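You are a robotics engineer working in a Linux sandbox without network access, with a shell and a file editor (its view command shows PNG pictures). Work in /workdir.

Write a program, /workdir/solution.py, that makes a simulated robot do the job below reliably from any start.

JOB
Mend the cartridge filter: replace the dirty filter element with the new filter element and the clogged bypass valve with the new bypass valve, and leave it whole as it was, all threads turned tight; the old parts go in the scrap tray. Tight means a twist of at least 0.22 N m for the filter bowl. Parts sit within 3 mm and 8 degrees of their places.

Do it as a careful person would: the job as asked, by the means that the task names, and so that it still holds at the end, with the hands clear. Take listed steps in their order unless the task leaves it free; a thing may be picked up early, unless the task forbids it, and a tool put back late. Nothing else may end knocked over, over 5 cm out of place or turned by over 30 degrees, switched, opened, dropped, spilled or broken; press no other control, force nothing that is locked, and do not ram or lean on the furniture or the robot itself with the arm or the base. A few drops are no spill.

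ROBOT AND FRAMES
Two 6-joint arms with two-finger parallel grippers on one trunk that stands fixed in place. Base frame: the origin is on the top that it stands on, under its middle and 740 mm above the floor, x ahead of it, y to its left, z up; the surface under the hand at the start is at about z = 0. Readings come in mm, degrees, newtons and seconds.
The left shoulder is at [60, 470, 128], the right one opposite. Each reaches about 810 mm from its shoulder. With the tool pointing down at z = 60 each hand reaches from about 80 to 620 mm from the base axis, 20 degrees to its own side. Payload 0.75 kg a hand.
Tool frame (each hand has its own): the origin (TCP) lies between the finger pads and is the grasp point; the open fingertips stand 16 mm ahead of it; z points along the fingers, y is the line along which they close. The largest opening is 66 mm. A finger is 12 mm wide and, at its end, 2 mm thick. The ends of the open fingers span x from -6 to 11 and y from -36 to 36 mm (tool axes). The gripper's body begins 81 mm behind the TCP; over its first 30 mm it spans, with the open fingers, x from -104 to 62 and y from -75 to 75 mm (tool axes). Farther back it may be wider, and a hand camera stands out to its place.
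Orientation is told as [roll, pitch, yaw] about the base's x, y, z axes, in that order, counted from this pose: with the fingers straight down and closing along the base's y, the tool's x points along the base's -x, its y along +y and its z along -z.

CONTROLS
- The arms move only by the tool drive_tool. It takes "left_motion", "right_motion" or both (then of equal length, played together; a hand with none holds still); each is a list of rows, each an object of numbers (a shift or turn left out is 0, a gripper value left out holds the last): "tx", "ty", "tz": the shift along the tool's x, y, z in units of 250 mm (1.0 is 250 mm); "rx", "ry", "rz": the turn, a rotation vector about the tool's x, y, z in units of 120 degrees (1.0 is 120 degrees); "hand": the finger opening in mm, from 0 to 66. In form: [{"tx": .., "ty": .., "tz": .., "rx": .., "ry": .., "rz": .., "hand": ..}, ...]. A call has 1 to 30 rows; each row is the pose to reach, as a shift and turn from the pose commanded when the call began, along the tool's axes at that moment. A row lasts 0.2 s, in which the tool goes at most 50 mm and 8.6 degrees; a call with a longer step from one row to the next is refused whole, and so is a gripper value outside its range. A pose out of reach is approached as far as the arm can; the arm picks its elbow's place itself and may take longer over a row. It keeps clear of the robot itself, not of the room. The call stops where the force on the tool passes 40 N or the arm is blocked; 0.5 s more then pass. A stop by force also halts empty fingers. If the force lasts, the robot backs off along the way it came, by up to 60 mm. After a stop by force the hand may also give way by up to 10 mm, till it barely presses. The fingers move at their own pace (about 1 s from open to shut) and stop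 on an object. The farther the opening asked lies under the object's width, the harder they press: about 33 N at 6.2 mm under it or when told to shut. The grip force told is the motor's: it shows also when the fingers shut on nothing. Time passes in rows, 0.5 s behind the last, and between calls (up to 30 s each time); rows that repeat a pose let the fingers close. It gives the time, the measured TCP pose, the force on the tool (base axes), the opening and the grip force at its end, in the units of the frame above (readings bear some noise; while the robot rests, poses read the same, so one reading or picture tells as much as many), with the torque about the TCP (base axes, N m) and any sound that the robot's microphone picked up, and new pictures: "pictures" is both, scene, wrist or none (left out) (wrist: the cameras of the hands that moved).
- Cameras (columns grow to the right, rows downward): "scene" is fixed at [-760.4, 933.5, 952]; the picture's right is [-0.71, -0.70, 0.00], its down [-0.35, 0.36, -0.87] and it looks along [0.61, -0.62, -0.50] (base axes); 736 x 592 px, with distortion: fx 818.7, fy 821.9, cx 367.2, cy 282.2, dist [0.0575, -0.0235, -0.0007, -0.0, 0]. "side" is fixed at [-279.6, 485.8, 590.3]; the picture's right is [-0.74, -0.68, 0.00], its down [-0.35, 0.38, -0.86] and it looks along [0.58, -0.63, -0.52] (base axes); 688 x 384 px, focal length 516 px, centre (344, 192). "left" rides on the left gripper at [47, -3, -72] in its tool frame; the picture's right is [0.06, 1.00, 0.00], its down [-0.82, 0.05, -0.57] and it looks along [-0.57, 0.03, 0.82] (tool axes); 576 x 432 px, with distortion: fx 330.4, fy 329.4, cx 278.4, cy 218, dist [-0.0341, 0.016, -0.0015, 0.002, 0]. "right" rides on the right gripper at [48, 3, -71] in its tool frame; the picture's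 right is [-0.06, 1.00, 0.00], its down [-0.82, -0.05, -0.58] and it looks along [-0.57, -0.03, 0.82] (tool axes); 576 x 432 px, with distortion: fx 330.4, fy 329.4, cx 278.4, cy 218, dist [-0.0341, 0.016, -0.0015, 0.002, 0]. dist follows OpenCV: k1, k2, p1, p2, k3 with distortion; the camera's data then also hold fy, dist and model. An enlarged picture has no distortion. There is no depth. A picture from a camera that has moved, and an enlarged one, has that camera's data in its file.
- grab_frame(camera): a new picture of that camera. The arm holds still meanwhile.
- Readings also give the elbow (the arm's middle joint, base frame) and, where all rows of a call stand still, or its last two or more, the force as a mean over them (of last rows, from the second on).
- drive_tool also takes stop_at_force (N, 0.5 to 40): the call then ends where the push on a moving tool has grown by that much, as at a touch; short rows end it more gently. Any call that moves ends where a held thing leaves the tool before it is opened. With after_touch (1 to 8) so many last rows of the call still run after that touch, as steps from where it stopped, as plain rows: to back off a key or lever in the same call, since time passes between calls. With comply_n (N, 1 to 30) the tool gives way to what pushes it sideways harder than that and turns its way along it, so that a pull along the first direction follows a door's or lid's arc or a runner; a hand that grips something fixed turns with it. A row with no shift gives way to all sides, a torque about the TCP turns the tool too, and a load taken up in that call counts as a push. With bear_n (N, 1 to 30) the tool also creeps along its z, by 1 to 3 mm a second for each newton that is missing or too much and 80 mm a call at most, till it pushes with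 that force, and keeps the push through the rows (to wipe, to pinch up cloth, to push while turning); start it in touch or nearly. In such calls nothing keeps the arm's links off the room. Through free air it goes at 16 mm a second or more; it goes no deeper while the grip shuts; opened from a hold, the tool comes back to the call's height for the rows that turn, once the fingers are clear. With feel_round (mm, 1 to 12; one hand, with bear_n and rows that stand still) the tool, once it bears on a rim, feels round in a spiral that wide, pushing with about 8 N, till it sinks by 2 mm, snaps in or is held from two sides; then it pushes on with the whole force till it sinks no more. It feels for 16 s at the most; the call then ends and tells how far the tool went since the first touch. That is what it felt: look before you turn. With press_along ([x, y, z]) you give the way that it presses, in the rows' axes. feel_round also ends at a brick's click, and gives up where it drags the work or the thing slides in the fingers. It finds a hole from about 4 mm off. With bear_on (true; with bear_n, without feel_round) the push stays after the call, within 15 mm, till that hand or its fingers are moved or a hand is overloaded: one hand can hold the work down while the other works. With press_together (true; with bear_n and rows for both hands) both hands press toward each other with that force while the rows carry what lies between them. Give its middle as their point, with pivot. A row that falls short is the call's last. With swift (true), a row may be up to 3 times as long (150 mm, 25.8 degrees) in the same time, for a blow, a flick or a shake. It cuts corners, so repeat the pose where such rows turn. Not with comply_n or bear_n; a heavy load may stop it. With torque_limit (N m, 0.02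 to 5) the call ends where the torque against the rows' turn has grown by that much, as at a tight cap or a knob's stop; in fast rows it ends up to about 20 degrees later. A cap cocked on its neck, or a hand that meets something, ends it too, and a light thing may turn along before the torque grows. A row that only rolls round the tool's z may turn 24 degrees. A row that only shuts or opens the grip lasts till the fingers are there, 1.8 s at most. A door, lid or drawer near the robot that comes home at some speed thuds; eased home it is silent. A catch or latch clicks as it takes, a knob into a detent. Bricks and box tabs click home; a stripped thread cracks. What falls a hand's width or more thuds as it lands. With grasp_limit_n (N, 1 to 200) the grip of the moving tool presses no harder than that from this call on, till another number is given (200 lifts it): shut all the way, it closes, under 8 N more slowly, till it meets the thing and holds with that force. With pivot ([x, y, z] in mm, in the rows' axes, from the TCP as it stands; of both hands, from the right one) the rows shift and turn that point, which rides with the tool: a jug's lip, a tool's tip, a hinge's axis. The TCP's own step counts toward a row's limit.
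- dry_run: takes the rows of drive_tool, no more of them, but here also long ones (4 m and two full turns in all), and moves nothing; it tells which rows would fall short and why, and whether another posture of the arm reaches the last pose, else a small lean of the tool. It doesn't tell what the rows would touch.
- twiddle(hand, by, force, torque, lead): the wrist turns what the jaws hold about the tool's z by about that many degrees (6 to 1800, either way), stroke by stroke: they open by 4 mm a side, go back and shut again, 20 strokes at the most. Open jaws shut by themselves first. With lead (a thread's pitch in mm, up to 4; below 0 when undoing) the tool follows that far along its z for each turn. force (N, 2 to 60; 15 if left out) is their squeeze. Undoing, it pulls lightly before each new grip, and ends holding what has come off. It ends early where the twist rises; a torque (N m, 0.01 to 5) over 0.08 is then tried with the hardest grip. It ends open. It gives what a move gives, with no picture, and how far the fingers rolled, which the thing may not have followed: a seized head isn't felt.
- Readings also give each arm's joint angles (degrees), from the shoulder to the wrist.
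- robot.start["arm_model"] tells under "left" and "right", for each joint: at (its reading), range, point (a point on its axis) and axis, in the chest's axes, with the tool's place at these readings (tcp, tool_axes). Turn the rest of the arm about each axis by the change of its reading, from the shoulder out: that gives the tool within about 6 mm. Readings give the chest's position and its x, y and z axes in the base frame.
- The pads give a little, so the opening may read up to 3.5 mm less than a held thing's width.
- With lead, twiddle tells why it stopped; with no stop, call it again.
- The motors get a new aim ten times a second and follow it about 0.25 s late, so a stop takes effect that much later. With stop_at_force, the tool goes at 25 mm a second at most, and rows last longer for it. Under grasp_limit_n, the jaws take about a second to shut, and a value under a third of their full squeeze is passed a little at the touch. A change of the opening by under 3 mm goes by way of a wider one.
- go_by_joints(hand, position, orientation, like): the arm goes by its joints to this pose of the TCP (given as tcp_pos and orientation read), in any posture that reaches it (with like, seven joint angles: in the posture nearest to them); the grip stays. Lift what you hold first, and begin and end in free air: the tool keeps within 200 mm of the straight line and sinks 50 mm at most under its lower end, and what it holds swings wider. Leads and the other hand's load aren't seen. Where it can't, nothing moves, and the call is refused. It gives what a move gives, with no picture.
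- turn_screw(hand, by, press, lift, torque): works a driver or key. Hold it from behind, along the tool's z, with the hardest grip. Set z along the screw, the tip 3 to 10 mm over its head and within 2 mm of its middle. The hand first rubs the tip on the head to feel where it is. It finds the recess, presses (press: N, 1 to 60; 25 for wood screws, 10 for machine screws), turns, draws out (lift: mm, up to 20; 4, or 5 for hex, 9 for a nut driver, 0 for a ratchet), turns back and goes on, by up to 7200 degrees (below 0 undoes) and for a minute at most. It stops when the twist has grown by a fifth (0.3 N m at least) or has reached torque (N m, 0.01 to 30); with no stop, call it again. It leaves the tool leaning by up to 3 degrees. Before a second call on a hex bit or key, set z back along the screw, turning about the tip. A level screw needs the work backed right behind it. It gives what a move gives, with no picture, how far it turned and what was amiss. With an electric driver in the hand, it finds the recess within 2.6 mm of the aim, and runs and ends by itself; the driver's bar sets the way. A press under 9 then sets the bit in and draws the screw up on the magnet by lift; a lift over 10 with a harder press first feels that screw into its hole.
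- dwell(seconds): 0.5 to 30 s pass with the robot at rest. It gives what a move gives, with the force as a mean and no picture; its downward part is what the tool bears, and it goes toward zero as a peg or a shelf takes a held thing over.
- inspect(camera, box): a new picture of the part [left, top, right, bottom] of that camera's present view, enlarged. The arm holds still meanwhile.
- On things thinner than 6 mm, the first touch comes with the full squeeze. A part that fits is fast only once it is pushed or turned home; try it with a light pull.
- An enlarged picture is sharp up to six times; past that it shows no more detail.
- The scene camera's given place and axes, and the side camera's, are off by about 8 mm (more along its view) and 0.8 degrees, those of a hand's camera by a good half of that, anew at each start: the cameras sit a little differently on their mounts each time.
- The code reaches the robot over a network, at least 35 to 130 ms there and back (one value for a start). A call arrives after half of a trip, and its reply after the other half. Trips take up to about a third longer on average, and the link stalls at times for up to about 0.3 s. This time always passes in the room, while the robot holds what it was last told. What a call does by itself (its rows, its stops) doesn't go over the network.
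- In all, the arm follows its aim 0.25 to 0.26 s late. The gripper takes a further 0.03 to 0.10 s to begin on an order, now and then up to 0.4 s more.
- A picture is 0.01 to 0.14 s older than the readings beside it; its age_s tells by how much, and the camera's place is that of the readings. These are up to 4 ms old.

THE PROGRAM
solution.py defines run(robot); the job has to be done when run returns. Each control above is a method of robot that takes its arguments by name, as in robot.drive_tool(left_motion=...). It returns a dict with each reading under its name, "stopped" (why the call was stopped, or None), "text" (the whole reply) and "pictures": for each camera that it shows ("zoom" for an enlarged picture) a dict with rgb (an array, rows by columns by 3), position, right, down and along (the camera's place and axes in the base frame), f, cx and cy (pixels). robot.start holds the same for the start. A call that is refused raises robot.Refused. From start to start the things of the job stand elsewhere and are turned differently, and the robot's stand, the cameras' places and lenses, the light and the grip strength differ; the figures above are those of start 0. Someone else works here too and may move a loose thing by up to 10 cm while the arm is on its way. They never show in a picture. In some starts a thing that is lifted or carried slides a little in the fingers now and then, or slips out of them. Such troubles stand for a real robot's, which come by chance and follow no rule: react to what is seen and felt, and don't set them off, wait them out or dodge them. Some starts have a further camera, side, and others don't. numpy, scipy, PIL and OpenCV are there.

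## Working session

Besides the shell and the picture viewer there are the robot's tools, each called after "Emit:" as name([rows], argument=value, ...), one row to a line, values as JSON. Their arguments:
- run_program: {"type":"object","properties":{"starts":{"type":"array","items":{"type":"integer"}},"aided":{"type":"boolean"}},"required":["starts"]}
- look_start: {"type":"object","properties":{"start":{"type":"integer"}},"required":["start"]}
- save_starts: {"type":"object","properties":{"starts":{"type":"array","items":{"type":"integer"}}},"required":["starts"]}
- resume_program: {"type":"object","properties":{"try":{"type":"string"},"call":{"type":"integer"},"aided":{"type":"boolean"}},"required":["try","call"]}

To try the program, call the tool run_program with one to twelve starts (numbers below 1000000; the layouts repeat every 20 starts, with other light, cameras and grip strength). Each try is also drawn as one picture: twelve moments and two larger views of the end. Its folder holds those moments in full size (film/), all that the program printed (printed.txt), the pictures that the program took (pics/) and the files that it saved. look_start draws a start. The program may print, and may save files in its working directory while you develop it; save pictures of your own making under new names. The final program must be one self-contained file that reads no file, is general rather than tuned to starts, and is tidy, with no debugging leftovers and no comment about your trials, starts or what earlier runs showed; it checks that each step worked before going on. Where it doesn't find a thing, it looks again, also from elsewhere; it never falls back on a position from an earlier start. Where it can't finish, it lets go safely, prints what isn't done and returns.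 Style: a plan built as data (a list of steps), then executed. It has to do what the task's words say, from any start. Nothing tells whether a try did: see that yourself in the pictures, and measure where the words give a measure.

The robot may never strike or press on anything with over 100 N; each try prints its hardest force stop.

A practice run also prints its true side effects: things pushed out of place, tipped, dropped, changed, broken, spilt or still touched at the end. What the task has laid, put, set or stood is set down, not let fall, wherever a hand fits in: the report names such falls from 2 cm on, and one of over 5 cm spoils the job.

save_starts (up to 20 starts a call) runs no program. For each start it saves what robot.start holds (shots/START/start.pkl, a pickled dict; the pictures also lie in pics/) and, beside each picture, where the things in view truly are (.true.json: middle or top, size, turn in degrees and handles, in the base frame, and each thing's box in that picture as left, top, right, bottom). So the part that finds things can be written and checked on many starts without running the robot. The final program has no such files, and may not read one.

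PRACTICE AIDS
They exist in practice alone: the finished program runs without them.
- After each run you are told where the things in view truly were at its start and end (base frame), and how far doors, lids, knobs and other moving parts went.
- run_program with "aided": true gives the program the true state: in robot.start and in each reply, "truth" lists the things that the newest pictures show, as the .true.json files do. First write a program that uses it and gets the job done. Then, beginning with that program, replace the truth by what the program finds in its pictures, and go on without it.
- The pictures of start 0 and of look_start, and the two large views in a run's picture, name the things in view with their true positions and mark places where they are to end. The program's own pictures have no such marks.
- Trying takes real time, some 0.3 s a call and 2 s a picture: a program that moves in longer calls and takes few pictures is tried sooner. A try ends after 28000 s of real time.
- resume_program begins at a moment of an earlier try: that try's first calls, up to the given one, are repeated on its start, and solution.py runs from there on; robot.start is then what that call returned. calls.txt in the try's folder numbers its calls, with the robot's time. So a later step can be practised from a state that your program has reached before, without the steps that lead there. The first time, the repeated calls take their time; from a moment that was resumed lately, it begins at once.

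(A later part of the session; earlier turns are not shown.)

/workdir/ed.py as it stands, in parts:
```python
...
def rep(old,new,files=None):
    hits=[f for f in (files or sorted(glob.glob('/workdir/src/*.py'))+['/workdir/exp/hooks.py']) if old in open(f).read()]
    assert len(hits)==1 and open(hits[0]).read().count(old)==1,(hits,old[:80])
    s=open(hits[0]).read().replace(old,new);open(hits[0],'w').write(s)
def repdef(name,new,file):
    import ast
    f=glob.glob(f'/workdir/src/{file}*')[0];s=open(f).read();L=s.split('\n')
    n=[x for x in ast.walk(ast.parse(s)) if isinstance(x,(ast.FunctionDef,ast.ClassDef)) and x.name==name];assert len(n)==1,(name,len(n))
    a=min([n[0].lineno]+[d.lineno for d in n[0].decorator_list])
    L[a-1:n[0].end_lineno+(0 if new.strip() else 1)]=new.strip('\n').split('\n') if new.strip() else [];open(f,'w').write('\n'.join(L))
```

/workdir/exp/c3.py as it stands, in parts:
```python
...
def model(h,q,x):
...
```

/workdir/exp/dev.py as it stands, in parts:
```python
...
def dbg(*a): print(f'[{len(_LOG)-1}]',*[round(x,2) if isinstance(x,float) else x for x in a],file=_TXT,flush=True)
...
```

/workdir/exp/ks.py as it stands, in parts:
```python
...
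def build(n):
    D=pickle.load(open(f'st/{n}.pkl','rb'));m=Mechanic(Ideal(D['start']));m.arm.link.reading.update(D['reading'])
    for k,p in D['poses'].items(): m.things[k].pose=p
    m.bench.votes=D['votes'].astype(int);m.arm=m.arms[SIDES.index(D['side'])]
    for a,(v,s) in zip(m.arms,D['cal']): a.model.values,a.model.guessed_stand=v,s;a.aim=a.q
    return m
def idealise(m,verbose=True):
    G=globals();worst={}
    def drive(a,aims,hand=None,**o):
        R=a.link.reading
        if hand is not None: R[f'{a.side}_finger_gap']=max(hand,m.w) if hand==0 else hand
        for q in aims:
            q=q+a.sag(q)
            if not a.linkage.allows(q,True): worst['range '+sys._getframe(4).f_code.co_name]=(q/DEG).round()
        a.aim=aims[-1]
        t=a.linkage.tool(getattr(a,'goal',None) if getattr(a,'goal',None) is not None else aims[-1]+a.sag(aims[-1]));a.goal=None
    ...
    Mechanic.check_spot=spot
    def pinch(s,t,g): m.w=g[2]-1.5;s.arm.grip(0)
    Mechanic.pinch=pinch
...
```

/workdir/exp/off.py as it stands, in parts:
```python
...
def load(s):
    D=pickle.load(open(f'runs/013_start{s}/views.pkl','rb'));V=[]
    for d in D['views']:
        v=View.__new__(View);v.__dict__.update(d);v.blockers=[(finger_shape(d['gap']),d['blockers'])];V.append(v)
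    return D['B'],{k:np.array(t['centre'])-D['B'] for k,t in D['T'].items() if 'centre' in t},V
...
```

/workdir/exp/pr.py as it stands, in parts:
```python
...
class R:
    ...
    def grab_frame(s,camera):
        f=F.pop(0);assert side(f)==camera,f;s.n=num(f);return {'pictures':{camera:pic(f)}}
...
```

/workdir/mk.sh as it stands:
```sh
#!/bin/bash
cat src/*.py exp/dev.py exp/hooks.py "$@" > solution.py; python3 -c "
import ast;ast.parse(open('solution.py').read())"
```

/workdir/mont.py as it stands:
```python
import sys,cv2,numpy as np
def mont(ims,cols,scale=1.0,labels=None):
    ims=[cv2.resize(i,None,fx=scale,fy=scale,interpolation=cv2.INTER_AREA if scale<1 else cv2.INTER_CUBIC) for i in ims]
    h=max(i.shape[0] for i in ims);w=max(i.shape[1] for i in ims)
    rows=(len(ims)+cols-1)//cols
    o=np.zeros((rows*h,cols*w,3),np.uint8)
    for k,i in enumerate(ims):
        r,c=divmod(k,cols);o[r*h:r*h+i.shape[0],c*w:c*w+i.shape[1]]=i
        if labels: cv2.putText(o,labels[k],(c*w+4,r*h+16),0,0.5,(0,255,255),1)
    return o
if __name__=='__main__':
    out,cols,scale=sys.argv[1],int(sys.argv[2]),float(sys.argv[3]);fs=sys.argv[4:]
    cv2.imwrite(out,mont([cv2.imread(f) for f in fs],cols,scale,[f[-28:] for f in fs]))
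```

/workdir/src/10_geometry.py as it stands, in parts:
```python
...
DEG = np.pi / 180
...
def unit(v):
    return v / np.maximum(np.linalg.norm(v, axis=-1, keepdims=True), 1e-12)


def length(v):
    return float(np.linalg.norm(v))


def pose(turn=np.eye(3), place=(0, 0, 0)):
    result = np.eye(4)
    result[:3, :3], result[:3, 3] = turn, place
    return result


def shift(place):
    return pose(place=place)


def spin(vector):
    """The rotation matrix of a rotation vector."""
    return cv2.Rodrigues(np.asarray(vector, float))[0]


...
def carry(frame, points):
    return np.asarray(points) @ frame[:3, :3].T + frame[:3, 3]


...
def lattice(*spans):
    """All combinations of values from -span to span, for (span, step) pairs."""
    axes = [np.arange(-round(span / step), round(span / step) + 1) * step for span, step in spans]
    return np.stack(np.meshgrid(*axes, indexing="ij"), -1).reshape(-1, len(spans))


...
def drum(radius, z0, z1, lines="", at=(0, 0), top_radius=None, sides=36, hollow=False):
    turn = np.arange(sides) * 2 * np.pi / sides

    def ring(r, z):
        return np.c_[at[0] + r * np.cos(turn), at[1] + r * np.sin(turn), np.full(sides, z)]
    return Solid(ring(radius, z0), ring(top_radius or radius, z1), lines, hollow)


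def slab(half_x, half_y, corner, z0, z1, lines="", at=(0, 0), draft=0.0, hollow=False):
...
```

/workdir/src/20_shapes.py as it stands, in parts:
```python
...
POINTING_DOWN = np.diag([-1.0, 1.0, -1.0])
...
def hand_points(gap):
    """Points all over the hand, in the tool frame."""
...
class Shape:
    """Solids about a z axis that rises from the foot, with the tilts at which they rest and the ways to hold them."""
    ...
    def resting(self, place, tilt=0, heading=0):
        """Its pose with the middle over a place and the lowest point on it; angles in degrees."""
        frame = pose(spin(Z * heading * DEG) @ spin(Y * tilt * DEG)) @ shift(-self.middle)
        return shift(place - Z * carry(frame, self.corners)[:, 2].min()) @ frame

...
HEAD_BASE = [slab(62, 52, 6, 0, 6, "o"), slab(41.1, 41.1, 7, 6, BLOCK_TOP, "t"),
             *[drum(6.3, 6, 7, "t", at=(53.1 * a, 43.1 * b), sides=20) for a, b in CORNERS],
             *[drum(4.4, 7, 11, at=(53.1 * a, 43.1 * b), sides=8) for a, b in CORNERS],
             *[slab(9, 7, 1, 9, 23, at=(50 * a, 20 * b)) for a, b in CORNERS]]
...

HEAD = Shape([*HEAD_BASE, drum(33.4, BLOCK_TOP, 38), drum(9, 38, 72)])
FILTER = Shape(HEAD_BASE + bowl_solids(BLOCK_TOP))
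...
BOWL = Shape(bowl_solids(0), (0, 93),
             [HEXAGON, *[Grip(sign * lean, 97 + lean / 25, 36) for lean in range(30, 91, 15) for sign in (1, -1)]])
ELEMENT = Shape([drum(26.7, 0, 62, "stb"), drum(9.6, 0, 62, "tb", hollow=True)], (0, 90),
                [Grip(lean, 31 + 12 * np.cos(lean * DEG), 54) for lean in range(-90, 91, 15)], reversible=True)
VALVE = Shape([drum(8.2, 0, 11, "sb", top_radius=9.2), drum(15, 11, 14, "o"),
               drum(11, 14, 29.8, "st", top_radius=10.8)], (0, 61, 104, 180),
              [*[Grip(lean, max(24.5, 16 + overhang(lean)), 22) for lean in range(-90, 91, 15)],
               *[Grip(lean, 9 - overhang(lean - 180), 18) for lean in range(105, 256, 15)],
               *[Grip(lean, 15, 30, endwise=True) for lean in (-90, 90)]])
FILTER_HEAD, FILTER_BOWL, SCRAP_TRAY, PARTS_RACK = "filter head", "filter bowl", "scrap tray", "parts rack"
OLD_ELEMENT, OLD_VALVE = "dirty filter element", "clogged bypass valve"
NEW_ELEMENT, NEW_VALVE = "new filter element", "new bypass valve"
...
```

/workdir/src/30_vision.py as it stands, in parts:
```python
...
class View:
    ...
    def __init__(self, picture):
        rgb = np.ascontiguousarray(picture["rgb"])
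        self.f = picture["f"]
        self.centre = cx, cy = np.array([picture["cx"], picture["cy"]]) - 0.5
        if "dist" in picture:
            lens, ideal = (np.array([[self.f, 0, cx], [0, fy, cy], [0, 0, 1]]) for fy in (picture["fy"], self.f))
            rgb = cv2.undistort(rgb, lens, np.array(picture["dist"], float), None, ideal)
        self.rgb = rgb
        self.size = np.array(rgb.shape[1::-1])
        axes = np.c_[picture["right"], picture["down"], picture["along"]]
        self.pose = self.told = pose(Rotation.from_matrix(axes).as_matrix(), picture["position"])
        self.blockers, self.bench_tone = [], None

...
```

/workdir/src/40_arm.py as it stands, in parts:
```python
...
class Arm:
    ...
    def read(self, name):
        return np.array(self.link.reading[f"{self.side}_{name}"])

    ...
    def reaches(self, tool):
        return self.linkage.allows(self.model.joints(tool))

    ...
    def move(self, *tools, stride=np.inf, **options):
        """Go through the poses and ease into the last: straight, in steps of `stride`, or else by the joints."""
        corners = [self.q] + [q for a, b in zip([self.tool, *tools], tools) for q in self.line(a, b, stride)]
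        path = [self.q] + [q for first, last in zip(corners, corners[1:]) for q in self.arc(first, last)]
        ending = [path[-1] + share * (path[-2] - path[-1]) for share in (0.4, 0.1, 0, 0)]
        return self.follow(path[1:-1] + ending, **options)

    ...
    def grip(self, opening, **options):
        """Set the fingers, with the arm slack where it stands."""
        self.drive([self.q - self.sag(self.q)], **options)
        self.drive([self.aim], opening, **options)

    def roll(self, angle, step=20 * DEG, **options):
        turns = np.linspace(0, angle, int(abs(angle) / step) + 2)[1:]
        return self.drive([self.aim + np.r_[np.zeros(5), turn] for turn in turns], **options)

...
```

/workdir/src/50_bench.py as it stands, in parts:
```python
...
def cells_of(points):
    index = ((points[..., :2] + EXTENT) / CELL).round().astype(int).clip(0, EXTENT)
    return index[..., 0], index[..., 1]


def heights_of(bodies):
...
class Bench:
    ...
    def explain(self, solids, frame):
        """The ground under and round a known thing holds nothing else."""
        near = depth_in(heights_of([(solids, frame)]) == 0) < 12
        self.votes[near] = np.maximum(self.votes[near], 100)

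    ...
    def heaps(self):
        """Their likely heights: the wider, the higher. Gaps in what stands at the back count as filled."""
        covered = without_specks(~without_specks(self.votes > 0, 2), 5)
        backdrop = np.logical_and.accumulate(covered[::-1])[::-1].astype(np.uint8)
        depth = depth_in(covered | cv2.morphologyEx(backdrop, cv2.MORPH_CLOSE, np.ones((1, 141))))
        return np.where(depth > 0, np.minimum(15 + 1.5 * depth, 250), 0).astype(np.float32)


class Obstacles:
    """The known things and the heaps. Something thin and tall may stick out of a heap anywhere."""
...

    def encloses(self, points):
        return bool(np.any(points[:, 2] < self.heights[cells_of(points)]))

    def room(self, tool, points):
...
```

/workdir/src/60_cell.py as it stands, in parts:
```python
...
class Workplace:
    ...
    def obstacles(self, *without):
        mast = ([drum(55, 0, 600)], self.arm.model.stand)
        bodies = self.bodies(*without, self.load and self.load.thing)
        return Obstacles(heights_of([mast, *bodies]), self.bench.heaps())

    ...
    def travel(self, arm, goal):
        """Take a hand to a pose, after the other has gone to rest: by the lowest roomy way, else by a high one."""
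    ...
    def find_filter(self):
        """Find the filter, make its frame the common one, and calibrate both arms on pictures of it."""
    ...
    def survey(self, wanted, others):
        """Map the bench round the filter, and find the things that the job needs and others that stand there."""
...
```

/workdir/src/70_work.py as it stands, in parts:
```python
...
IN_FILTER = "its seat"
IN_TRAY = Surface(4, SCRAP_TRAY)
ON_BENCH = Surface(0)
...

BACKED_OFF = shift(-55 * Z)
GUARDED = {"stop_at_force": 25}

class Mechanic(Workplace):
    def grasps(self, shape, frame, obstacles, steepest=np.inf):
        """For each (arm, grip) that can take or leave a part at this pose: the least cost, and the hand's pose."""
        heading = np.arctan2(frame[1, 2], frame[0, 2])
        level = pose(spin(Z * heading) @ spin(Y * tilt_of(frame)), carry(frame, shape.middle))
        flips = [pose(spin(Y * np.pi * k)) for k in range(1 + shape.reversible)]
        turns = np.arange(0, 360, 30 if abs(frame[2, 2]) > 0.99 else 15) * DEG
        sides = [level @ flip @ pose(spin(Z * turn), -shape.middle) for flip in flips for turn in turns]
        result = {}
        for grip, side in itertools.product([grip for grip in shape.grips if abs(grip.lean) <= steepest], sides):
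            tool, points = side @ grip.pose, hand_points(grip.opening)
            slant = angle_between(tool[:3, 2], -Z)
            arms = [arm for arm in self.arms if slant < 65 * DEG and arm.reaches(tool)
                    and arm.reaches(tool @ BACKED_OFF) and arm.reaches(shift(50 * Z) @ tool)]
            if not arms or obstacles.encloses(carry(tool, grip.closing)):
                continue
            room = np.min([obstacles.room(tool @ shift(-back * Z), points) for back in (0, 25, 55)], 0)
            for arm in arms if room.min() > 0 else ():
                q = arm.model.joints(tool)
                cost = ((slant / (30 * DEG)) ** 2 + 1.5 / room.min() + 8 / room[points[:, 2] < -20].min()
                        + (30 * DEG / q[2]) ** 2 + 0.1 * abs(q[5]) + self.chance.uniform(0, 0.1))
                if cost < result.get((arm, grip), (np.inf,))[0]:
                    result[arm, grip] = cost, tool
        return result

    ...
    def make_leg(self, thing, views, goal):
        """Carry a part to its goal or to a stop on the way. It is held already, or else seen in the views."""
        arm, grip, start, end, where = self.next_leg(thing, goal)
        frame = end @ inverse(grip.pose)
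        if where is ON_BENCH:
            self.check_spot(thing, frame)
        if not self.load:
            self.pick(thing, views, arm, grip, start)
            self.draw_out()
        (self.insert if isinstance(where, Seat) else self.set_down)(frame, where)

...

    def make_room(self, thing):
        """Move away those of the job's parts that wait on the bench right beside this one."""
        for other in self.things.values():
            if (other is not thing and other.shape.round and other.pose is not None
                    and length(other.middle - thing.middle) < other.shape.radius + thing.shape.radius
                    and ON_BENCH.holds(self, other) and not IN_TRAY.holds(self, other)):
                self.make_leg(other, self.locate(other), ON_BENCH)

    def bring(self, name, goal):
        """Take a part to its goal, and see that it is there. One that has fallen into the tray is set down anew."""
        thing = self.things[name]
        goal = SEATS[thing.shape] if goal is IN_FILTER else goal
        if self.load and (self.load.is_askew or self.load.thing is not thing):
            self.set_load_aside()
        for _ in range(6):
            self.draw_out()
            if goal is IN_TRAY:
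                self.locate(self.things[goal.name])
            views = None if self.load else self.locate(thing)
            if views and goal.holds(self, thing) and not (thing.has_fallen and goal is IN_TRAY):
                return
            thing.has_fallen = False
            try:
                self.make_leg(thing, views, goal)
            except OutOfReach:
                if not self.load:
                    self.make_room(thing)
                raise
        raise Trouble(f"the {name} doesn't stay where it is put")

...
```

```bash
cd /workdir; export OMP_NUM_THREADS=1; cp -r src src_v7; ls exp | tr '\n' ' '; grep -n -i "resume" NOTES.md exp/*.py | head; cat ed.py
python3 - <<'E'
p='src/70_work.py';s=open(p).read()
a=s.index('    def make_room(self, thing):');b=s.index('    def bring(self, name, goal):')
s=s[:a]+'''    def pushes(self, thing, obstacles):
        """Ways to push a part over the bench with shut fingers: (its shift, the arm, the hand's first pose)."""
        points, corners = hand_points(0), carry(thing.pose, thing.shape.corners)
        itself = Obstacles(heights_of([(thing.shape.solids, thing.pose)]), 0 * obstacles.heights)
        for heading, distance in itertools.product(range(0, 360, 15), (20, 45, 80)):
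            way = spin(Z * heading * DEG) @ X
            steps = np.arange(0, distance + 6, 5)[:, None] * way
            if obstacles.encloses(np.vstack(corners + 3 * (Z + unit(thing.middle - corners)) + steps[1:, None])):
                continue
            choices = []
            for share, yaw in itertools.product((0.7, 1.0, 1.3), range(heading, heading + 360, 45)):
                tool = pose(spin(Z * yaw * DEG) @ POINTING_DOWN, thing.middle * (1, 1, share) + Z * points[:, 2].max())
                while itself.room(tool, points).min() < 2:
                    tool = shift(-2 * way) @ tool
                room = min(obstacles.room(shift(step) @ tool, points).min() for step in steps)
                choices += [(room - share, arm, tool) for arm in self.arms
                            if room > 0.5 and all(arm.reaches(t @ tool) for t in (HELD_OVER, shift(steps[-1])))]
            if choices:
                yield steps[-1], *max(choices, key=lambda choice: choice[0])[1:]

    def push_free(self, thing):
        """Push a part that lies in a tight spot to where the hands have more room; along its axis it doesn't roll."""
        obstacles = self.obstacles(thing)

        def merit(step):
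            grasps = self.grasps(thing.shape, shift(step) @ thing.pose, obstacles)
            return np.sqrt(len(grasps)) - (length(step) + 2 * length(np.cross(step, thing.pose[:3, 2]))) / 200
        step, arm, tool = max([(np.zeros(3), None, None), *self.pushes(thing, obstacles)], key=lambda p: merit(p[0]))
        if arm:
            self.travel(arm, HELD_OVER @ tool)
            arm.grip(0)
            if not arm.move(tool, stride=5, touching=True, **GUARDED):
                arm.move(shift(step) @ tool, stride=3, touching=True, **GUARDED)
                thing.pose = shift((arm.tool - tool)[:3, 3] * (1, 1, 0)) @ thing.pose
            arm.move(shift(-5 * unit(step)) @ arm.tool, stride=3, touching=True)
            arm.move(HELD_OVER @ arm.tool, stride=10, touching=True)

'''+s[b:]
a='''                if not self.load:
                    self.make_room(thing)
'''
assert a in s
s=s.replace(a,'''                if not self.load and thing.tilt > 12 * DEG:
                    self.push_free(thing)
''')
s=s.replace('BACKED_OFF = shift(-55 * Z)\n','BACKED_OFF, HELD_OVER = shift(-55 * Z), shift(90 * Z)\n')
open(p,'w').write(s)
E
cat > exp/m3.py <<'E'
exec(open('exp/ks.py').read())
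def late(m):
    T=m.things;T[FILTER_HEAD].shape=HEAD
    T[NEW_ELEMENT].pose=shift(Z*26);T[NEW_VALVE].pose=shift(Z*77)
    T[OLD_VALVE].pose=VALVE.resting(np.array([61,154,4.]));T[OLD_ELEMENT].pose=ELEMENT.resting(np.array([-27,141,4.]))
def case(k):
    if k==0: m=build(5017);late(m);n=FILTER_BOWL;m.things[n].pose=BOWL.resting(np.array([95,51,0.]),93,190);g=IN_FILTER
    if k==1:
        m=build(5106);n=OLD_ELEMENT;g=IN_TRAY;T=m.things
        T[FILTER_BOWL].pose=BOWL.resting(np.array([-172,-198,0.]));T[OLD_VALVE].pose=VALVE.resting(np.array([40,144,4.]))
        T[n].pose=ELEMENT.resting(np.array([-239.8,53.8,0.]),90,85)
    if k==2: m=build(5045);n=OLD_VALVE;g=IN_TRAY
    if k==3: m=build(5049);n=FILTER_BOWL;g=ON_BENCH
    if k==4: m=build(1);late(m);n=FILTER_BOWL;m.things[n].pose=BOWL.resting(np.array([-166,178,0.]),93,95);g=IN_FILTER
    if k==5: m=build(5017);late(m);n=FILTER_BOWL;m.things[n].pose=BOWL.resting(np.array([-215,12,0.]),93,180);g=IN_FILTER
    m.things[FILTER_HEAD].shape=HEAD;th=m.things[n];m.bench.explain(th.shape.solids,th.pose)
    return m,th,g
for k in map(int,sys.argv[1:]):
    m,th,g=case(k);print('CASE',k,th.name,th.middle,th.pose[:3,2]*57);idealise(m)
    for i in range(4):
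        t=time.time()
        try: m.bring(th.name,g);print('  ok');break
        except Trouble as e: print('  ',str(e)[:30],th.middle,round(time.time()-t))
E
(python3 exp/m3.py 0 1 2 > v/a.txt 2>&1 &) ; python3 exp/m3.py 3 4 5; sleep 20; cat v/a.txt
```

```text
a1.py a2.py a3.py ba.py base.py bp.py c1.py c2.py c3.py c4.py cases.py col.py common.py dev.py drop.py e1.py e2.py e20.py e3.py e4.py e5.py e6.py e7.py e8.py end.py f1.py grab.py hd.py hooks.py kin.py ks.py lg.py lk.py m1.py m2.py moved.py near.py near2.py nut.py off.py pr.py pr2.py rp.py s1.py s2.py show.py sr.py state.py t1.py t2.py tidy.py tq.py views1.pkl views2.pkl vis0.py vw.py x1.py x10.py x11.py x12.py x2.py x3.py x4.py x5.py x6.py x7.py x8.py x9.py y1.py y2.py y3.py y4.py import glob
def rep(old,new,files=None):
    hits=[f for f in (files or sorted(glob.glob('/workdir/src/*.py'))+['/workdir/exp/hooks.py']) if old in open(f).read()]
    assert len(hits)==1 and open(hits[0]).read().count(old)==1,(hits,old[:80])
    s=open(hits[0]).read().replace(old,new);open(hits[0],'w').write(s)
def repdef(name,new,file):
    import ast
    f=glob.glob(f'/workdir/src/{file}*')[0];s=open(f).read();L=s.split('\n')
    n=[x for x in ast.walk(ast.parse(s)) if isinstance(x,(ast.FunctionDef,ast.ClassDef)) and x.name==name];assert len(n)==1,(name,len(n))
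    a=min([n[0].lineno]+[d.lineno for d in n[0].decorator_list])
    L[a-1:n[0].end_lineno+(0 if new.strip() else 1)]=new.strip('\n').split('\n') if new.strip() else [];open(f,'w').write('\n'.join(L))
CASE 3 filter bowl [-161. -125.   35.] [57. -4. -4.]
   no hand can take the filter bo [-161. -125.   35.] 2
   no hand can take the filter bo [-161. -125.   35.] 2
   no hand can take the filter bo [-161. -125.   35.] 2
   no hand can take the filter bo [-161. -125.   35.] 2
CASE 4 filter bowl [-166.  178.   36.] [-5. 57. -3.]
   filter bowl left 90 slant 30 3 to [-168.  -62.   39.] tilt 93 4s
   filter bowl left -60 slant 36 60 to [-180.  -12.    0.] tilt 0 1s
   filter bowl left 0 slant 0 0 to [ 0.  0. 34.] tilt 0 0s
  ok
CASE 5 filter bowl [-215.   12.   36.] [-57.   0.  -3.]
   no hand can take the filter bo [-215.   12.   36.] 1
   no hand can take the filter bo [-215.   12.   36.] 1
   no hand can take the filter bo [-215.   12.   36.] 1
   no hand can take the filter bo [-215.   12.   36.] 1
CASE 0 filter bowl [95. 51. 36.] [-56. -10.  -3.]
Traceback (most recent call last):
  File "sol", line 1658, in bring
  File "sol", line 1592, in make_leg
  File "<string>", line 40, in nl
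  File "sol", line 1449, in next_leg
OutOfReach: no hand can take the filter bowl from where it is to where it has to go

During handling of the above exception, another exception occurred:

Traceback (most recent call last):
  File "/workdir/exp/m3.py", line 22, in <module>
    try: m.bring(th.name,g);print('  ok');break
         ~~~~~~~^^^^^^^^^^^
  File "sol", line 1661, in bring
  File "sol", line 1636, in push_free
  File "sol", line 935, in grip
  File "<string>", line 19, in drive
AttributeError: 'Mechanic' object has no attribute 'w'
```

```bash
cd /workdir; export OMP_NUM_THREADS=1; python3 - <<'E'
from ed import *
rep('''    def encloses(self, points):
        return bool(np.any(points[:, 2] < self.heights[cells_of(points)]))
''','''    def encloses(self, points):
        return points[:, 2] < self.heights[cells_of(points)]
''')
rep('obstacles.encloses(carry(tool, grip.closing)):','obstacles.encloses(carry(tool, grip.closing)).any():')
rep('''            if obstacles.encloses(np.vstack(corners + 3 * (Z + unit(thing.middle - corners)) + steps[1:, None])):
''','''            if any(np.any(obstacles.encloses(corners + step) > obstacles.encloses(corners)) for step in steps):
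''')
rep('''        itself = Obstacles(''','''        corners += 3 * (Z + unit(thing.middle - corners))
        itself = Obstacles(''')
E
sed -i 's/G=globals();worst={}/G=globals();worst={};m.w=0/; s/def pinch(s,t,g): m.w=g\[2\]-1.5;s.arm.grip(0)/def pinch(s,t,g): m.w=g[2]-1.5;s.arm.grip(0);m.w=0/' exp/ks.py
sed -i "s/;idealise(m)$/;idealise(m);print('  pushes',[p[0][:2] for p in m.pushes(th,m.obstacles(th))][:12])/" exp/m3.py
(python3 exp/m3.py 0 1 2 > v/a.txt 2>&1 &) ; python3 exp/m3.py 3 4 5 | sed 's/array//g'; sleep 30; sed 's/array//g' v/a.txt
```

```text
CASE 3 filter bowl [-161. -125.   35.] [57. -4. -4.]
  pushes [([24.,  6.]), ([22., 12.]), ([43., 25.]), ([18., 18.]), ([35., 35.]), ([60., 60.]), ([13., 22.]), ([25., 43.]), ([43., 74.]), ([-25.,   0.]), ([-50.,   0.])]
   no hand can take the filter bo [-140. -113.   35.] 8
   filter bowl right -60 slant 34 60 to [-180.   30.    0.] tilt 0 2s
  ok
CASE 4 filter bowl [-166.  178.   36.] [-5. 57. -3.]
  pushes [([25.,  0.]), ([24.,  6.]), ([22., 12.]), ([18., 18.]), ([-24.,  -6.]), ([-48., -13.]), ([-22., -13.]), ([-43., -25.]), ([-18., -18.]), ([-35., -35.]), ([-13., -22.]), ([-25., -43.])]
   filter bowl left 90 slant 30 3 to [-168.  -62.   39.] tilt 93 6s
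   filter bowl left -60 slant 36 60 to [-180.  -12.    0.] tilt 0 2s
   filter bowl left 0 slant 0 0 to [ 0.  0. 34.] tilt 0 0s
  ok
CASE 5 filter bowl [-215.   12.   36.] [-57.   0.  -3.]
  pushes []
   no hand can take the filter bo [-215.   12.   36.] 7
   no hand can take the filter bo [-215.   12.   36.] 6
   no hand can take the filter bo [-215.   12.   36.] 6
   no hand can take the filter bo [-215.   12.   36.] 5
CASE 0 filter bowl [95. 51. 36.] [-56. -10.  -3.]
  pushes [([25.,  0.]), ([50.,  0.]), ([ 22., -13.]), ([ 43., -25.]), ([24., -6.]), ([ 48., -13.])]
   no hand can take the filter bo [145.  51.  36.] 4
   filter bowl left -90 slant 3 3 to [-245.  191.   39.] tilt 93 7s
   filter bowl right 45 slant 50 45 to [-180.  -98.    0.] tilt 0 2s
   filter bowl right 0 slant 0 0 to [ 0.  0. 34.] tilt 0 0s
  ok
CASE 1 dirty filter element [-240.   54.   27.] [ 5. 57.  0.]
  pushes []
   no hand can take the dirty fil [-240.   54.   27.] 4
   no hand can take the dirty fil [-240.   54.   27.] 4
   no hand can take the dirty fil [-240.   54.   27.] 3
   no hand can take the dirty fil [-240.   54.   27.] 5
CASE 2 clogged bypass valve [42. 67. 15.] [ -1.  56. -12.]
  pushes [([25.,  0.]), ([50.,  0.]), ([-24.,  -6.]), ([-48., -13.]), ([ 22., -13.]), ([ 43., -25.]), ([24., -6.]), ([ 48., -13.]), ([ 82., -22.])]
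   no hand can take the clogged b [85. 42. 15.] 7
   clogged bypass valve left 90 slant 13 29 to [-153.  165.    8.] tilt 61 22s
   clogged bypass valve left 30 slant 31 30 to [ 58. 154.   4.] tilt 0 2s
  ok
```

```bash
cd /workdir; export OMP_NUM_THREADS=1; python3 - <<'E'
from ed import *
rep('mast = ([drum(55, 0, 600)], self.arm.model.stand)','mast = ([drum(50, 0, 90), drum(28, 90, 600)], self.arm.model.stand)')
import json,cv2,numpy as np
from mont import mont
ims=[]
for f in ('start0/pics/000_scene','start0/pics/000_side'):
    c=json.load(open(f+'.json'));im=cv2.imread(f+'.png');R=np.array([c['right'],c['down'],c['along']]);t=np.linspace(0,6.28,60)
    for r,zs in((50,(0,30,90)),(28,(150,250,350,450))):
        for z in zs:
            P=(np.c_[r*np.cos(t),r*np.sin(t),0*t+z]-c['position'])@R.T
            for u in (P[:,:2]/P[:,2:]*c['f']+(c['cx'],c['cy'])).astype(int): cv2.circle(im,tuple(map(int,u)),1,(0,255,255),-1)
    ims.append(cv2.copyMakeBorder(im,0,592-im.shape[0],0,736-im.shape[1],0))
cv2.imwrite('v/m.png',mont(ims,2,0.85,['a','b']))
E
(python3 exp/m3.py 1 > v/a.txt 2>&1 &) ; python3 exp/m3.py 5 | sed 's/array//g'; sleep 10; sed 's/array//g' v/a.txt
```

```text
CASE 5 filter bowl [-215.   12.   36.] [-57.   0.  -3.]
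  pushes [([ 6., 24.]), ([ 0., 25.]), ([ 0., 50.]), ([ -0., -25.]), ([ -0., -50.])]
   no hand can take the filter bo [-215.   12.   36.] 5
   no hand can take the filter bo [-215.   12.   36.] 5
   no hand can take the filter bo [-215.   12.   36.] 5
   no hand can take the filter bo [-215.   12.   36.] 5
CASE 1 dirty filter element [-240.   54.   27.] [ 5. 57.  0.]
  pushes []
   no hand can take the dirty fil [-240.   54.   27.] 4
   no hand can take the dirty fil [-240.   54.   27.] 4
   no hand can take the dirty fil [-240.   54.   27.] 4
   no hand can take the dirty fil [-240.   54.   27.] 4
```

View /workdir/v/m.png

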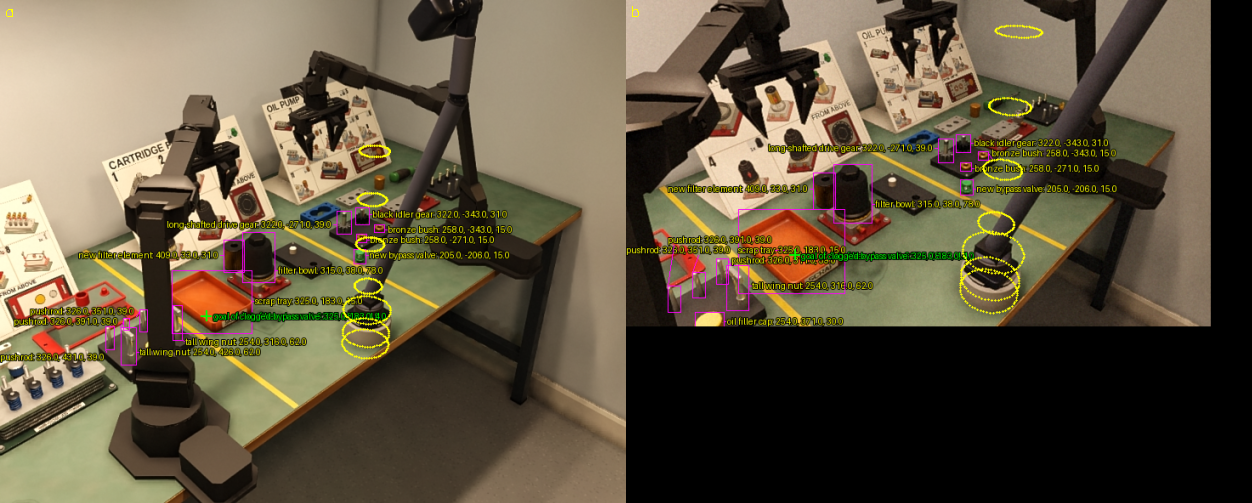

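```bash
cd /workdir; export OMP_NUM_THREADS=1; python3 - <<'E'
from ed import *
rep('''        mast = ([drum(50, 0, 90), drum(28, 90, 600)], self.arm.model.stand)
''','')
rep('heights_of([mast, *bodies])','heights_of([(MAST, self.arm.model.stand), *bodies])')
rep('''HEAD = Shape([*HEAD_BASE''','''MAST = [drum(50, 0, 35), drum(38, 35, 130), slab(80, 38, 20, 0, 600, at=(-80, 0))]  # the robot's; it leans back
HEAD = Shape([*HEAD_BASE''')
rep('''            if any(np.any(obstacles.encloses(corners + step) > obstacles.encloses(corners)) for step in steps):
''','''            swept = np.vstack(corners + steps[:, None])
            if np.any(obstacles.encloses(swept) & ~itself.encloses(swept)):
''')
E
(python3 exp/m3.py 1 0 > v/a.txt 2>&1 &) ; python3 exp/m3.py 5 3 2| sed 's/array//g'; sleep 1; sed 's/array//g' v/a.txt
```

```text
CASE 5 filter bowl [-215.   12.   36.] [-57.   0.  -3.]
  pushes [([ 6., 24.]), ([13., 48.]), ([22., 82.]), ([ 0., 25.]), ([ 0., 50.]), ([ 0., 85.]), ([ -0., -25.]), ([ -0., -50.]), ([ -0., -85.]), ([  6., -24.]), ([ 13., -48.]), ([ 22., -82.])]
   no hand can take the filter bo [-193.   94.   36.] 7
   filter bowl left -75 slant 35 18 to [-245.  185.   39.] tilt 93 5s
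   filter bowl right 45 slant 50 45 to [-180.  -98.    0.] tilt 0 1s
   filter bowl right 0 slant 0 0 to [ 0.  0. 34.] tilt 0 0s
  ok
CASE 3 filter bowl [-161. -125.   35.] [57. -4. -4.]
  pushes []
   no hand can take the filter bo [-161. -125.   35.] 2
   no hand can take the filter bo [-161. -125.   35.] 2
   no hand can take the filter bo [-161. -125.   35.] 2
   no hand can take the filter bo [-161. -125.   35.] 2
CASE 2 clogged bypass valve [42. 67. 15.] [ -1.  56. -12.]
  pushes [([25.,  0.]), ([50.,  0.]), ([-24.,  -6.]), ([-48., -13.]), ([ 22., -13.]), ([ 43., -25.]), ([24., -6.]), ([ 48., -13.]), ([ 82., -22.])]
   no hand can take the clogged b [85. 42. 15.] 5
   clogged bypass valve left 90 slant 13 29 to [-153.  165.    8.] tilt 61 16s
   clogged bypass valve left 30 slant 31 30 to [ 58. 154.   4.] tilt 0 2s
  ok
CASE 1 dirty filter element [-240.   54.   27.] [ 5. 57.  0.]
  pushes []
   no hand can take the dirty fil [-240.   54.   27.] 4
   no hand can take the dirty fil [-240.   54.   27.] 5
   no hand can take the dirty fil [-240.   54.   27.] 5
   no hand can take the dirty fil [-240.   54.   27.] 4
CASE 0 filter bowl [95. 51. 36.] [-56. -10.  -3.]
  pushes [([25.,  0.]), ([50.,  0.]), ([ 18., -18.]), ([ 35., -35.]), ([ 22., -13.]), ([ 43., -25.]), ([24., -6.]), ([ 48., -13.])]
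   no hand can take the filter bo [130.  16.  36.] 3
   filter bowl right -90 slant 3 3 to [-241.  -77.   39.] tilt 93 5s
   filter bowl right 45 slant 48 45 to [-180.  -98.    0.] tilt 0 1s
   filter bowl right 0 slant 0 0 to [ 0.  0. 34.] tilt 0 0s
  ok
```

```bash
cd /workdir; export OMP_NUM_THREADS=1; cat > exp/m4.py <<'E'
import sys;sys.argv=sys.argv[:1]
exec(open('exp/m3.py').read())
for k,hs in((3,(30,45,180)),(1,(90,75,270,285))):
    m,th,g=case(k);ob=m.obstacles(th);hp=m.bench.heaps()
    points,corners=hand_points(0),carry(th.pose,th.shape.corners);corners+=3*(Z+unit(th.middle-corners))
    it=Obstacles(heights_of([(th.shape.solids,th.pose)]),0*ob.heights)
    for h in hs:
        way=spin(Z*h*DEG)@X;steps=np.arange(0,51,5)[:,None]*way;sw=np.vstack(corners+steps[:,None]);b=ob.encloses(sw)&~it.encloses(sw)
        print(k,h,b.sum(),sw[b][:2].tolist() and sw[b][[0,-1]].ravel(),ob.heights[cells_of(sw[b])][:3],hp[cells_of(sw[b])][:3])
        if k==1 and h in(90,270):
          for yaw in range(0,360,90):
            tool=pose(spin(Z*yaw*DEG)@POINTING_DOWN,th.middle+Z*15)
            while it.room(tool,points).min()<2: tool=shift(-2*way)@tool
            r=np.min([ob.room(shift(s)@tool,points) for s in steps],0);print('    ',yaw,tool[:3,3],r.min(),points[r.argmin()],[a.reaches(tool) for a in m.arms])
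    if k==1: print(hp[cells_of(np.c_[np.arange(-340,-230,10),np.full(11,55)])])
E
python3 exp/m4.py
```

```text
3 30 26 [-135. -148.   61. -125. -149.   26.] [62. 62. 62.] [0. 0. 0.]
3 45 11 [-135. -148.   61. -124. -149.   31.] [62. 62. 62.] [0. 0. 0.]
3 180 10 [-135. -148.   61. -146. -151.   57.] [62. 62. 62.] [0. 0. 0.]
1 90 20 [-267.   47.   34. -267.   77.   34.] [36. 36. 36.] [0. 0. 0.]
     0 [-240.    6.   42.] -12.0 [ 37. -16. -80.] [True, True]
     90 [-240.    6.   42.] -12.0 [-23.  40. -80.] [False, True]
     180 [-240.    6.   42.] -12.0 [-33. -60. -81.] [True, True]
     270 [-240.    2.   42.] -12.0 [-11. -40. -80.] [True, False]
1 75 0 [] [] []
1 270 0 [] [] []
     0 [-240.  104.   42.] -12.0 [ 37. -16. -80.] [True, True]
     90 [-240.  104.   42.] -12.0 [-23.  40. -80.] [False, True]
     180 [-240.  102.   42.] -12.0 [-33. -15. -81.] [True, True]
     270 [-240.  102.   42.] -12.0 [-23. -40. -80.] [True, False]
1 285 0 [] [] []
[41. 27.  0.  0.  0.  0.  0.  0.  0.  0.  0.]
```

```bash
cd /workdir; export OMP_NUM_THREADS=1; python3 - <<'E'
from ed import *
rep('drum(38, 35, 130), slab(80, 38, 20, 0, 600, at=(-80, 0))]','drum(36, 35, 90), slab(80, 30, 20, 0, 600, at=(-72, 0))]')
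repdef('pushes','''
    def pushes(self, thing, obstacles):
        """Ways to push a part over the bench with shut fingers: (the shift, the arm, the hand's first pose)."""
        points = hand_points(0)
        core = thing.middle + 0.85 * (carry(thing.pose, thing.shape.corners) - thing.middle) + 2 * Z
        itself = Obstacles(heights_of([(thing.shape.solids, thing.pose)]), 0 * obstacles.heights)
        for heading, distance in itertools.product(range(0, 360, 15), (25, 50, 85)):
            way = spin(Z * heading * DEG) @ X
            steps = np.arange(0, distance + 1, 5)[:, None] * way
            swept = np.vstack(core + steps[:, None])
            if np.any(obstacles.encloses(swept) & ~itself.encloses(swept)):
                continue
            choices = []
            for share, yaw in itertools.product((0.7, 1.0, 1.3), range(heading, heading + 360, 45)):
                tool = pose(spin(Z * yaw * DEG) @ POINTING_DOWN, thing.middle * (1, 1, share) + Z * points[:, 2].max())
                while itself.room(tool, points).min() < 2:
                    tool = shift(-2 * way) @ tool
                room = min(obstacles.room(shift(step) @ tool, points).min() for step in steps)
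                choices += [(room - share, arm, tool) for arm in self.arms if room > 0.5
                            and all(map(arm.reaches, (HELD_OVER @ tool, tool, shift(steps[-1]) @ tool)))]
            if choices:
                yield steps[-1], *max(choices, key=lambda choice: choice[0])[1:]
''','70')
E
(python3 exp/m3.py 1 0 > v/a.txt 2>&1 &) ; python3 exp/m3.py 5 3 2| sed 's/array//g'|cut -c1-110; sleep 1; sed 's/array//g' v/a.txt|cut -c1-110; for d in runs/042_start5042 runs/042_start5049 runs/044_start5106 runs/044_start5101 runs/042_start5045; do echo $d; grep -m1 "no hand can" $d/dbg.txt | cut -c1-80; done
```

```text
CASE 5 filter bowl [-215.   12.   36.] [-57.   0.  -3.]
  pushes [([13., 22.]), ([25., 43.]), ([43., 74.]), ([ 6., 24.]), ([13., 48.]), ([22., 82.]), ([ 0., 25.]), ([
   no hand can take the filter bo [-173.   86.   36.] 8
   filter bowl left -60 slant 44 60 to [-180.  -98.    0.] tilt 0 1s
   filter bowl right 0 slant 0 0 to [ 0.  0. 34.] tilt 0 0s
  ok
CASE 3 filter bowl [-161. -125.   35.] [57. -4. -4.]
  pushes [([22., 12.]), ([43., 25.]), ([18., 18.]), ([35., 35.]), ([60., 60.]), ([13., 22.]), ([25., 43.]), ([
   no hand can take the filter bo [-140. -113.   35.] 5
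   filter bowl right -60 slant 34 60 to [-180.  100.    0.] tilt 0 1s
  ok
CASE 2 clogged bypass valve [42. 67. 15.] [ -1.  56. -12.]
  pushes [([25.,  0.]), ([50.,  0.]), ([-24.,  -6.]), ([ 22., -13.]), ([ 43., -25.]), ([24., -6.]), ([ 48., -1
   no hand can take the clogged b [85. 42. 15.] 4
   clogged bypass valve left 90 slant 13 29 to [-149.  174.    8.] tilt 61 14s
   clogged bypass valve left 30 slant 33 30 to [ 58. 154.   4.] tilt 0 1s
  ok
CASE 1 dirty filter element [-240.   54.   27.] [ 5. 57.  0.]
  pushes []
   no hand can take the dirty fil [-240.   54.   27.] 6
   no hand can take the dirty fil [-240.   54.   27.] 4
   no hand can take the dirty fil [-240.   54.   27.] 4
   no hand can take the dirty fil [-240.   54.   27.] 5
CASE 0 filter bowl [95. 51. 36.] [-56. -10.  -3.]
  pushes [([25.,  0.]), ([50.,  0.]), ([ 13., -22.]), ([ 25., -43.]), ([ 18., -18.]), ([ 35., -35.]), ([ 22., 
   no hand can take the filter bo [130.  16.  36.] 3
   filter bowl right -90 slant 3 3 to [-241.  -77.   39.] tilt 93 4s
   filter bowl right 45 slant 48 45 to [-180.  -98.    0.] tilt 0 1s
   filter bowl right 0 slant 0 0 to [ 0.  0. 34.] tilt 0 0s
  ok
runs/042_start5042
[433] TROUBLE no hand can take the filter bowl from where it is to where it has 
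runs/042_start5049
[151] TROUBLE no hand can take the filter bowl from where it is to where it has 
runs/044_start5106
[190] TROUBLE no hand can take the clogged bypass valve from where it is to wher
runs/044_start5101
[375] TROUBLE no hand can take the filter bowl from where it is to where it has 
runs/042_start5045
```

```bash
cd /workdir; export OMP_NUM_THREADS=1; python3 - <<'E'
from ed import *
repdef('pushes','''
    def pushers(self, thing, path, obstacles):
        """Costs, arms and poses in which shut fingers can push a part along a path of shifts over the bench."""
        itself = Obstacles(heights_of([(thing.shape.solids, thing.pose)]), 0 * obstacles.heights)
        core = thing.middle + 0.85 * (carry(thing.pose, thing.shape.corners) - thing.middle) + 2 * Z
        swept, points, way = np.vstack(core + path[:, None]), hand_points(0), unit(path[-1])
        if np.any(obstacles.encloses(swept) & ~itself.encloses(swept)):
            return
        leans = lattice((18, 18), (18, 18), (0, 1)) * DEG
        for share, lean, yaw in itertools.product((0.7, 1.2), leans, range(0, 360, 90)):
            turn = spin(lean) @ spin(Z * (np.arctan2(way[1], way[0]) + yaw * DEG)) @ POINTING_DOWN
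            tool = pose(turn, thing.middle * (1, 1, share)) @ shift(-Z * points[:, 2].max())
            while itself.room(tool, points).min() < 2:
                tool = shift(-3 * way) @ tool
            tools = [HELD_OVER @ tool, *(shift(step) @ tool for step in path)]
            room = min(obstacles.room(t, points).min() for t in tools)
            for arm in self.arms if room > 0.5 else ():
                if all(map(arm.reaches, tools)):
                    yield 5 / room + share + length(lean), arm, tool
''','70')
repdef('push_free','''
    def push_free(self, thing):
        """Push a part that lies in a tight spot to where hands have more room; best along its axis, lest it roll."""
        obstacles = self.obstacles(thing)

        def cost(step):
            grasps = self.grasps(thing.shape, shift(step) @ thing.pose, obstacles)
            return (length(step) + 2 * length(np.cross(step, thing.pose[:3, 2]))) / 200 - np.sqrt(len(grasps))
        steps = [distance * spin(Z * heading * DEG) @ X for heading in range(0, 360, 15) for distance in (25, 50, 85)]
        for step in itertools.takewhile(np.any, sorted([np.zeros(3), *steps], key=cost)):
            pushers = list(self.pushers(thing, np.linspace(0, step, 12), obstacles))
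            if pushers:
                _, arm, tool = min(pushers, key=lambda pusher: pusher[0])
                self.travel(arm, HELD_OVER @ tool)
                arm.grip(0)
                if not arm.move(tool, stride=5, touching=True, **GUARDED):
                    arm.move(shift(step) @ tool, stride=3, touching=True, **GUARDED)
                    thing.pose = shift((arm.tool - tool)[:3, 3] * (1, 1, 0)) @ thing.pose
                backed = shift(-5 * unit(step)) @ arm.tool
                arm.move(backed, HELD_OVER @ backed, stride=8, touching=True)
                return
''','70')
E
sed -i "s/;print('  pushes'.*$//" exp/m3.py
(python3 exp/m3.py 1 0 > v/a.txt 2>&1 &) ; python3 exp/m3.py 5 3 2|cut -c1-110; sleep 1; cut -c1-110 v/a.txt; ls exp/state.py; head -20 exp/state.py
```

```text
CASE 5 filter bowl [-215.   12.   36.] [-57.   0.  -3.]
   no hand can take the filter bo [-172.  -13.   36.] 7
   filter bowl right 90 slant 3 3 to [-241.  -77.   39.] tilt 93 4s
   filter bowl right 45 slant 48 45 to [-180.  -98.    0.] tilt 0 1s
   filter bowl right 0 slant 0 0 to [ 0.  0. 34.] tilt 0 0s
  ok
CASE 3 filter bowl [-161. -125.   35.] [57. -4. -4.]
   no hand can take the filter bo [-179. -108.   35.] 6
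   filter bowl right -60 slant 37 60 to [-180.  100.    0.] tilt 0 2s
  ok
CASE 2 clogged bypass valve [42. 67. 15.] [ -1.  56. -12.]
   no hand can take the clogged b [90. 54. 15.] 12
   clogged bypass valve left 90 slant 13 29 to [-149.  174.    8.] tilt 61 16s
   clogged bypass valve left 30 slant 33 30 to [ 58. 154.   4.] tilt 0 2s
  ok
exp/state.py
exec(open('exp/rp.py').read())
d=sys.argv[1];prepare(d);_TXT=open('/dev/null','w')
m=replay(d,int(sys.argv[2]))
pickle.dump(dict(start=m.arm.link.robot.start,reading=m.arm.link.reading,poses={n:t.pose for n,t in m.things.items()},votes=m.bench.votes.astype(np.int16),side=m.arm.side,
  cal=[(a.model.values,a.model.stand) for a in m.arms]),open(f'st/{d.split("start")[1]}.pkl','wb'))
```

```bash
cd /workdir; export OMP_NUM_THREADS=1; cut -c1-110 v/a.txt; python3 - <<'E'
import pickle
S=pickle.load(open('st/5106.pkl','rb'))['start']
open('exp/resume.py','w').write('''# ---- dev only: begin with an open filter ----
_AM=%r
_CH=%r
def _begin(m):
    T={t['name']:t for t in _TRUTH if 'centre' in t};head=m.things[FILTER_HEAD]
    head.shape=Shape(HEAD_BASE+[drum(33,26,38),drum(27,26,88),drum(12,88,107)])
    m.find_filter();head.shape=HEAD
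    m._B=np.array(T[SCRAP_TRAY]['centre'])*[1,1,0]-(10,144.5,0)
    for n in (OLD_ELEMENT,NEW_ELEMENT,OLD_VALVE,NEW_VALVE,FILTER_BOWL):
        th=m.things[n]
        if n in T: th.pose=shift(np.array(T[n]['centre'])-m._B-th.shape.middle)
    dbg('known',[n for n in T if n in m.things])
    m.survey((SCRAP_TRAY,),(PARTS_RACK,))
_bring=Mechanic.bring
def bring(m,n,g):
    e=m.things[NEW_VALVE].pose
    if g is ON_BENCH and e is not None and length(e[:2,3])<10: return
    _bring(m,n,g)
PLAN=[('begin',_begin)]+[(w,bring if a is _bring else a,*r) for w,a,*r in PLAN[5:]]
_run2=run;_TRUTH=[]
class _R:
    def __init__(s,r):
        s.r=r;s.start=dict(r.start);s.start.setdefault('arm_model',_AM);s.start.setdefault('chest position',_CH);s.start['pictures']={}
        for c in ('scene','left','right'):
            x=r.grab_frame(camera=c);s.start['pictures'].update(x['pictures']);_TRUTH.extend(x['truth'])
        s.start['truth']=_TRUTH
    def __getattr__(s,n): return getattr(s.r,n)
def run(robot): _run2(_R(robot))
'''%(S['arm_model'],list(S['chest position'])))
E
./mk.sh exp/resume.py; tail -1 runs/044_start5106/calls.txt runs/042_start5042/calls.txt runs/042_start5049/calls.txt runs/044_start5101/calls.txt 2>&1 | head -0; for d in 044_start5106 042_start5042 042_start5049 044_start5101; do tail -n1 runs/$d/calls.txt; done
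```

```text
CASE 1 dirty filter element [-240.   54.   27.] [ 5. 57.  0.]
   there is no clear way for the  [-240.   54.   27.] 14
   there is no clear way for the  [-240.   54.   27.] 14
   there is no clear way for the  [-240.   54.   27.] 15
   there is no clear way for the  [-240.   54.   27.] 14
CASE 0 filter bowl [95. 51. 36.] [-56. -10.  -3.]
   no hand can take the filter bo [130.  16.  36.] 6
   filter bowl right -90 slant 3 3 to [-241.  -77.   39.] tilt 93 5s
   filter bowl right 45 slant 48 45 to [-180.  -98.    0.] tilt 0 1s
   filter bowl right 0 slant 0 0 to [ 0.  0. 34.] tilt 0 0s
  ok
387 1150.6 s drive_tool
451 1247.0 s drive_tool
169 460.1 s drive_tool
384 932.1 s drive_tool
```

Emit:
resume_program(try="046_start81017", call=350, aided=true)

```text
start 81017: the program ran to its end; ended at 1136 s after 49 calls; force stops 0; side effects: none; picture: runs/047_start81017/film.png
truly, at the start (base frame, mm): new filter element middle [271.0, -243.0, 31.0], turned 13.0 degrees; new bypass valve middle [152.0, -112.0, 15.0], turned -50.0 degrees; filter bowl middle [315.0, -12.0, 78.0], turned -90.0 degrees; scrap tray top [325.0, 132.0, 4.0], turned -90.0 degrees; scrap tray middle [325.0, 132.0, 15.0], turned -90.0 degrees; tall wing nut middle [254.0, 265.0, 62.0], turned -90.0 degrees; long-shafted drive gear middle [322.0, -321.0, 39.0], turned -90.0 degrees; pushrod middle [326.0, 260.0, 39.0], turned -90.0 degrees; bronze bush middle [258.0, -321.0, 15.0], turned -90.0 degrees; pushrod middle [326.0, 300.0, 39.0], turned -90.0 degrees; black idler gear middle [322.0, -393.0, 31.0], turned -90.0 degrees; oil filler cap middle [254.0, 321.0, 30.0], turned -90.0 degrees; bronze bush middle [258.0, -393.0, 15.0], turned -90.0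 degrees; gear housing middle [440.0, -352.0, 9.0], turned -90.0 degrees; pushrod middle [326.0, 340.0, 39.0], turned -90.0 degrees; tall wing nut middle [254.0, 375.0, 62.0], turned -90.0 degrees
truly, at the end (base frame, mm): new filter element middle [315.0, -12.0, 57.0], turned 31.0 degrees; new bypass valve middle [315.0, -12.0, 92.0], turned -106.0 degrees; filter bowl middle [410.0, 39.0, 36.0], turned 143.0 degrees; dirty filter element middle [288.0, 129.0, 35.0], turned -85.0 degrees; clogged bypass valve middle [376.0, 142.0, 19.0], turned -173.0 degrees; scrap tray top [325.0, 133.0, 4.0], turned -90.0 degrees; tall wing nut middle [254.0, 375.0, 62.0], turned -90.0 degrees; long-shafted drive gear middle [322.0, -321.0, 39.0], turned -90.0 degrees; bronze bush middle [258.0, -321.0, 15.0], turned -90.0 degrees; pushrod middle [326.0, 380.0, 39.0], turned -90.0 degrees; pushrod middle [326.0, 340.0, 39.0], turned -90.0 degrees; tall wing nut middle [254.0, 265.0, 62.0], turned -90.0 degrees; oil filler cap middle [254.0, 321.0, 30.0], turned -90.0 degrees; gear housing middle [440.0, -352.0, 9.0], turned -90.0 degrees; black idler gear middle [322.0, -393.0, 31.0], turned -90.0 degrees; pushrod middle [326.0, 300.0, 39.0], turned -90.0 degrees
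CRASH
```

```bash
cd /workdir; tail -12 runs/047_start81017/dbg.txt | cut -c1-200
```

```text
  File "solution.py", line 1812, in run
    trouble = attempt(mechanic, *step)
  File "solution.py", line 1857, in w
    r=f(*a,**k)
  File "solution.py", line 1802, in attempt
    action(mechanic, *arguments)
    ~~~~~~^^^^^^^^^^^^^^^^^^^^^^
  File "solution.py", line 1894, in _begin
    m._B=np.array(T[SCRAP_TRAY]['centre'])*[1,1,0]-(10,144.5,0)
                  ~^^^^^^^^^^^^
KeyError: 'scrap tray'
```

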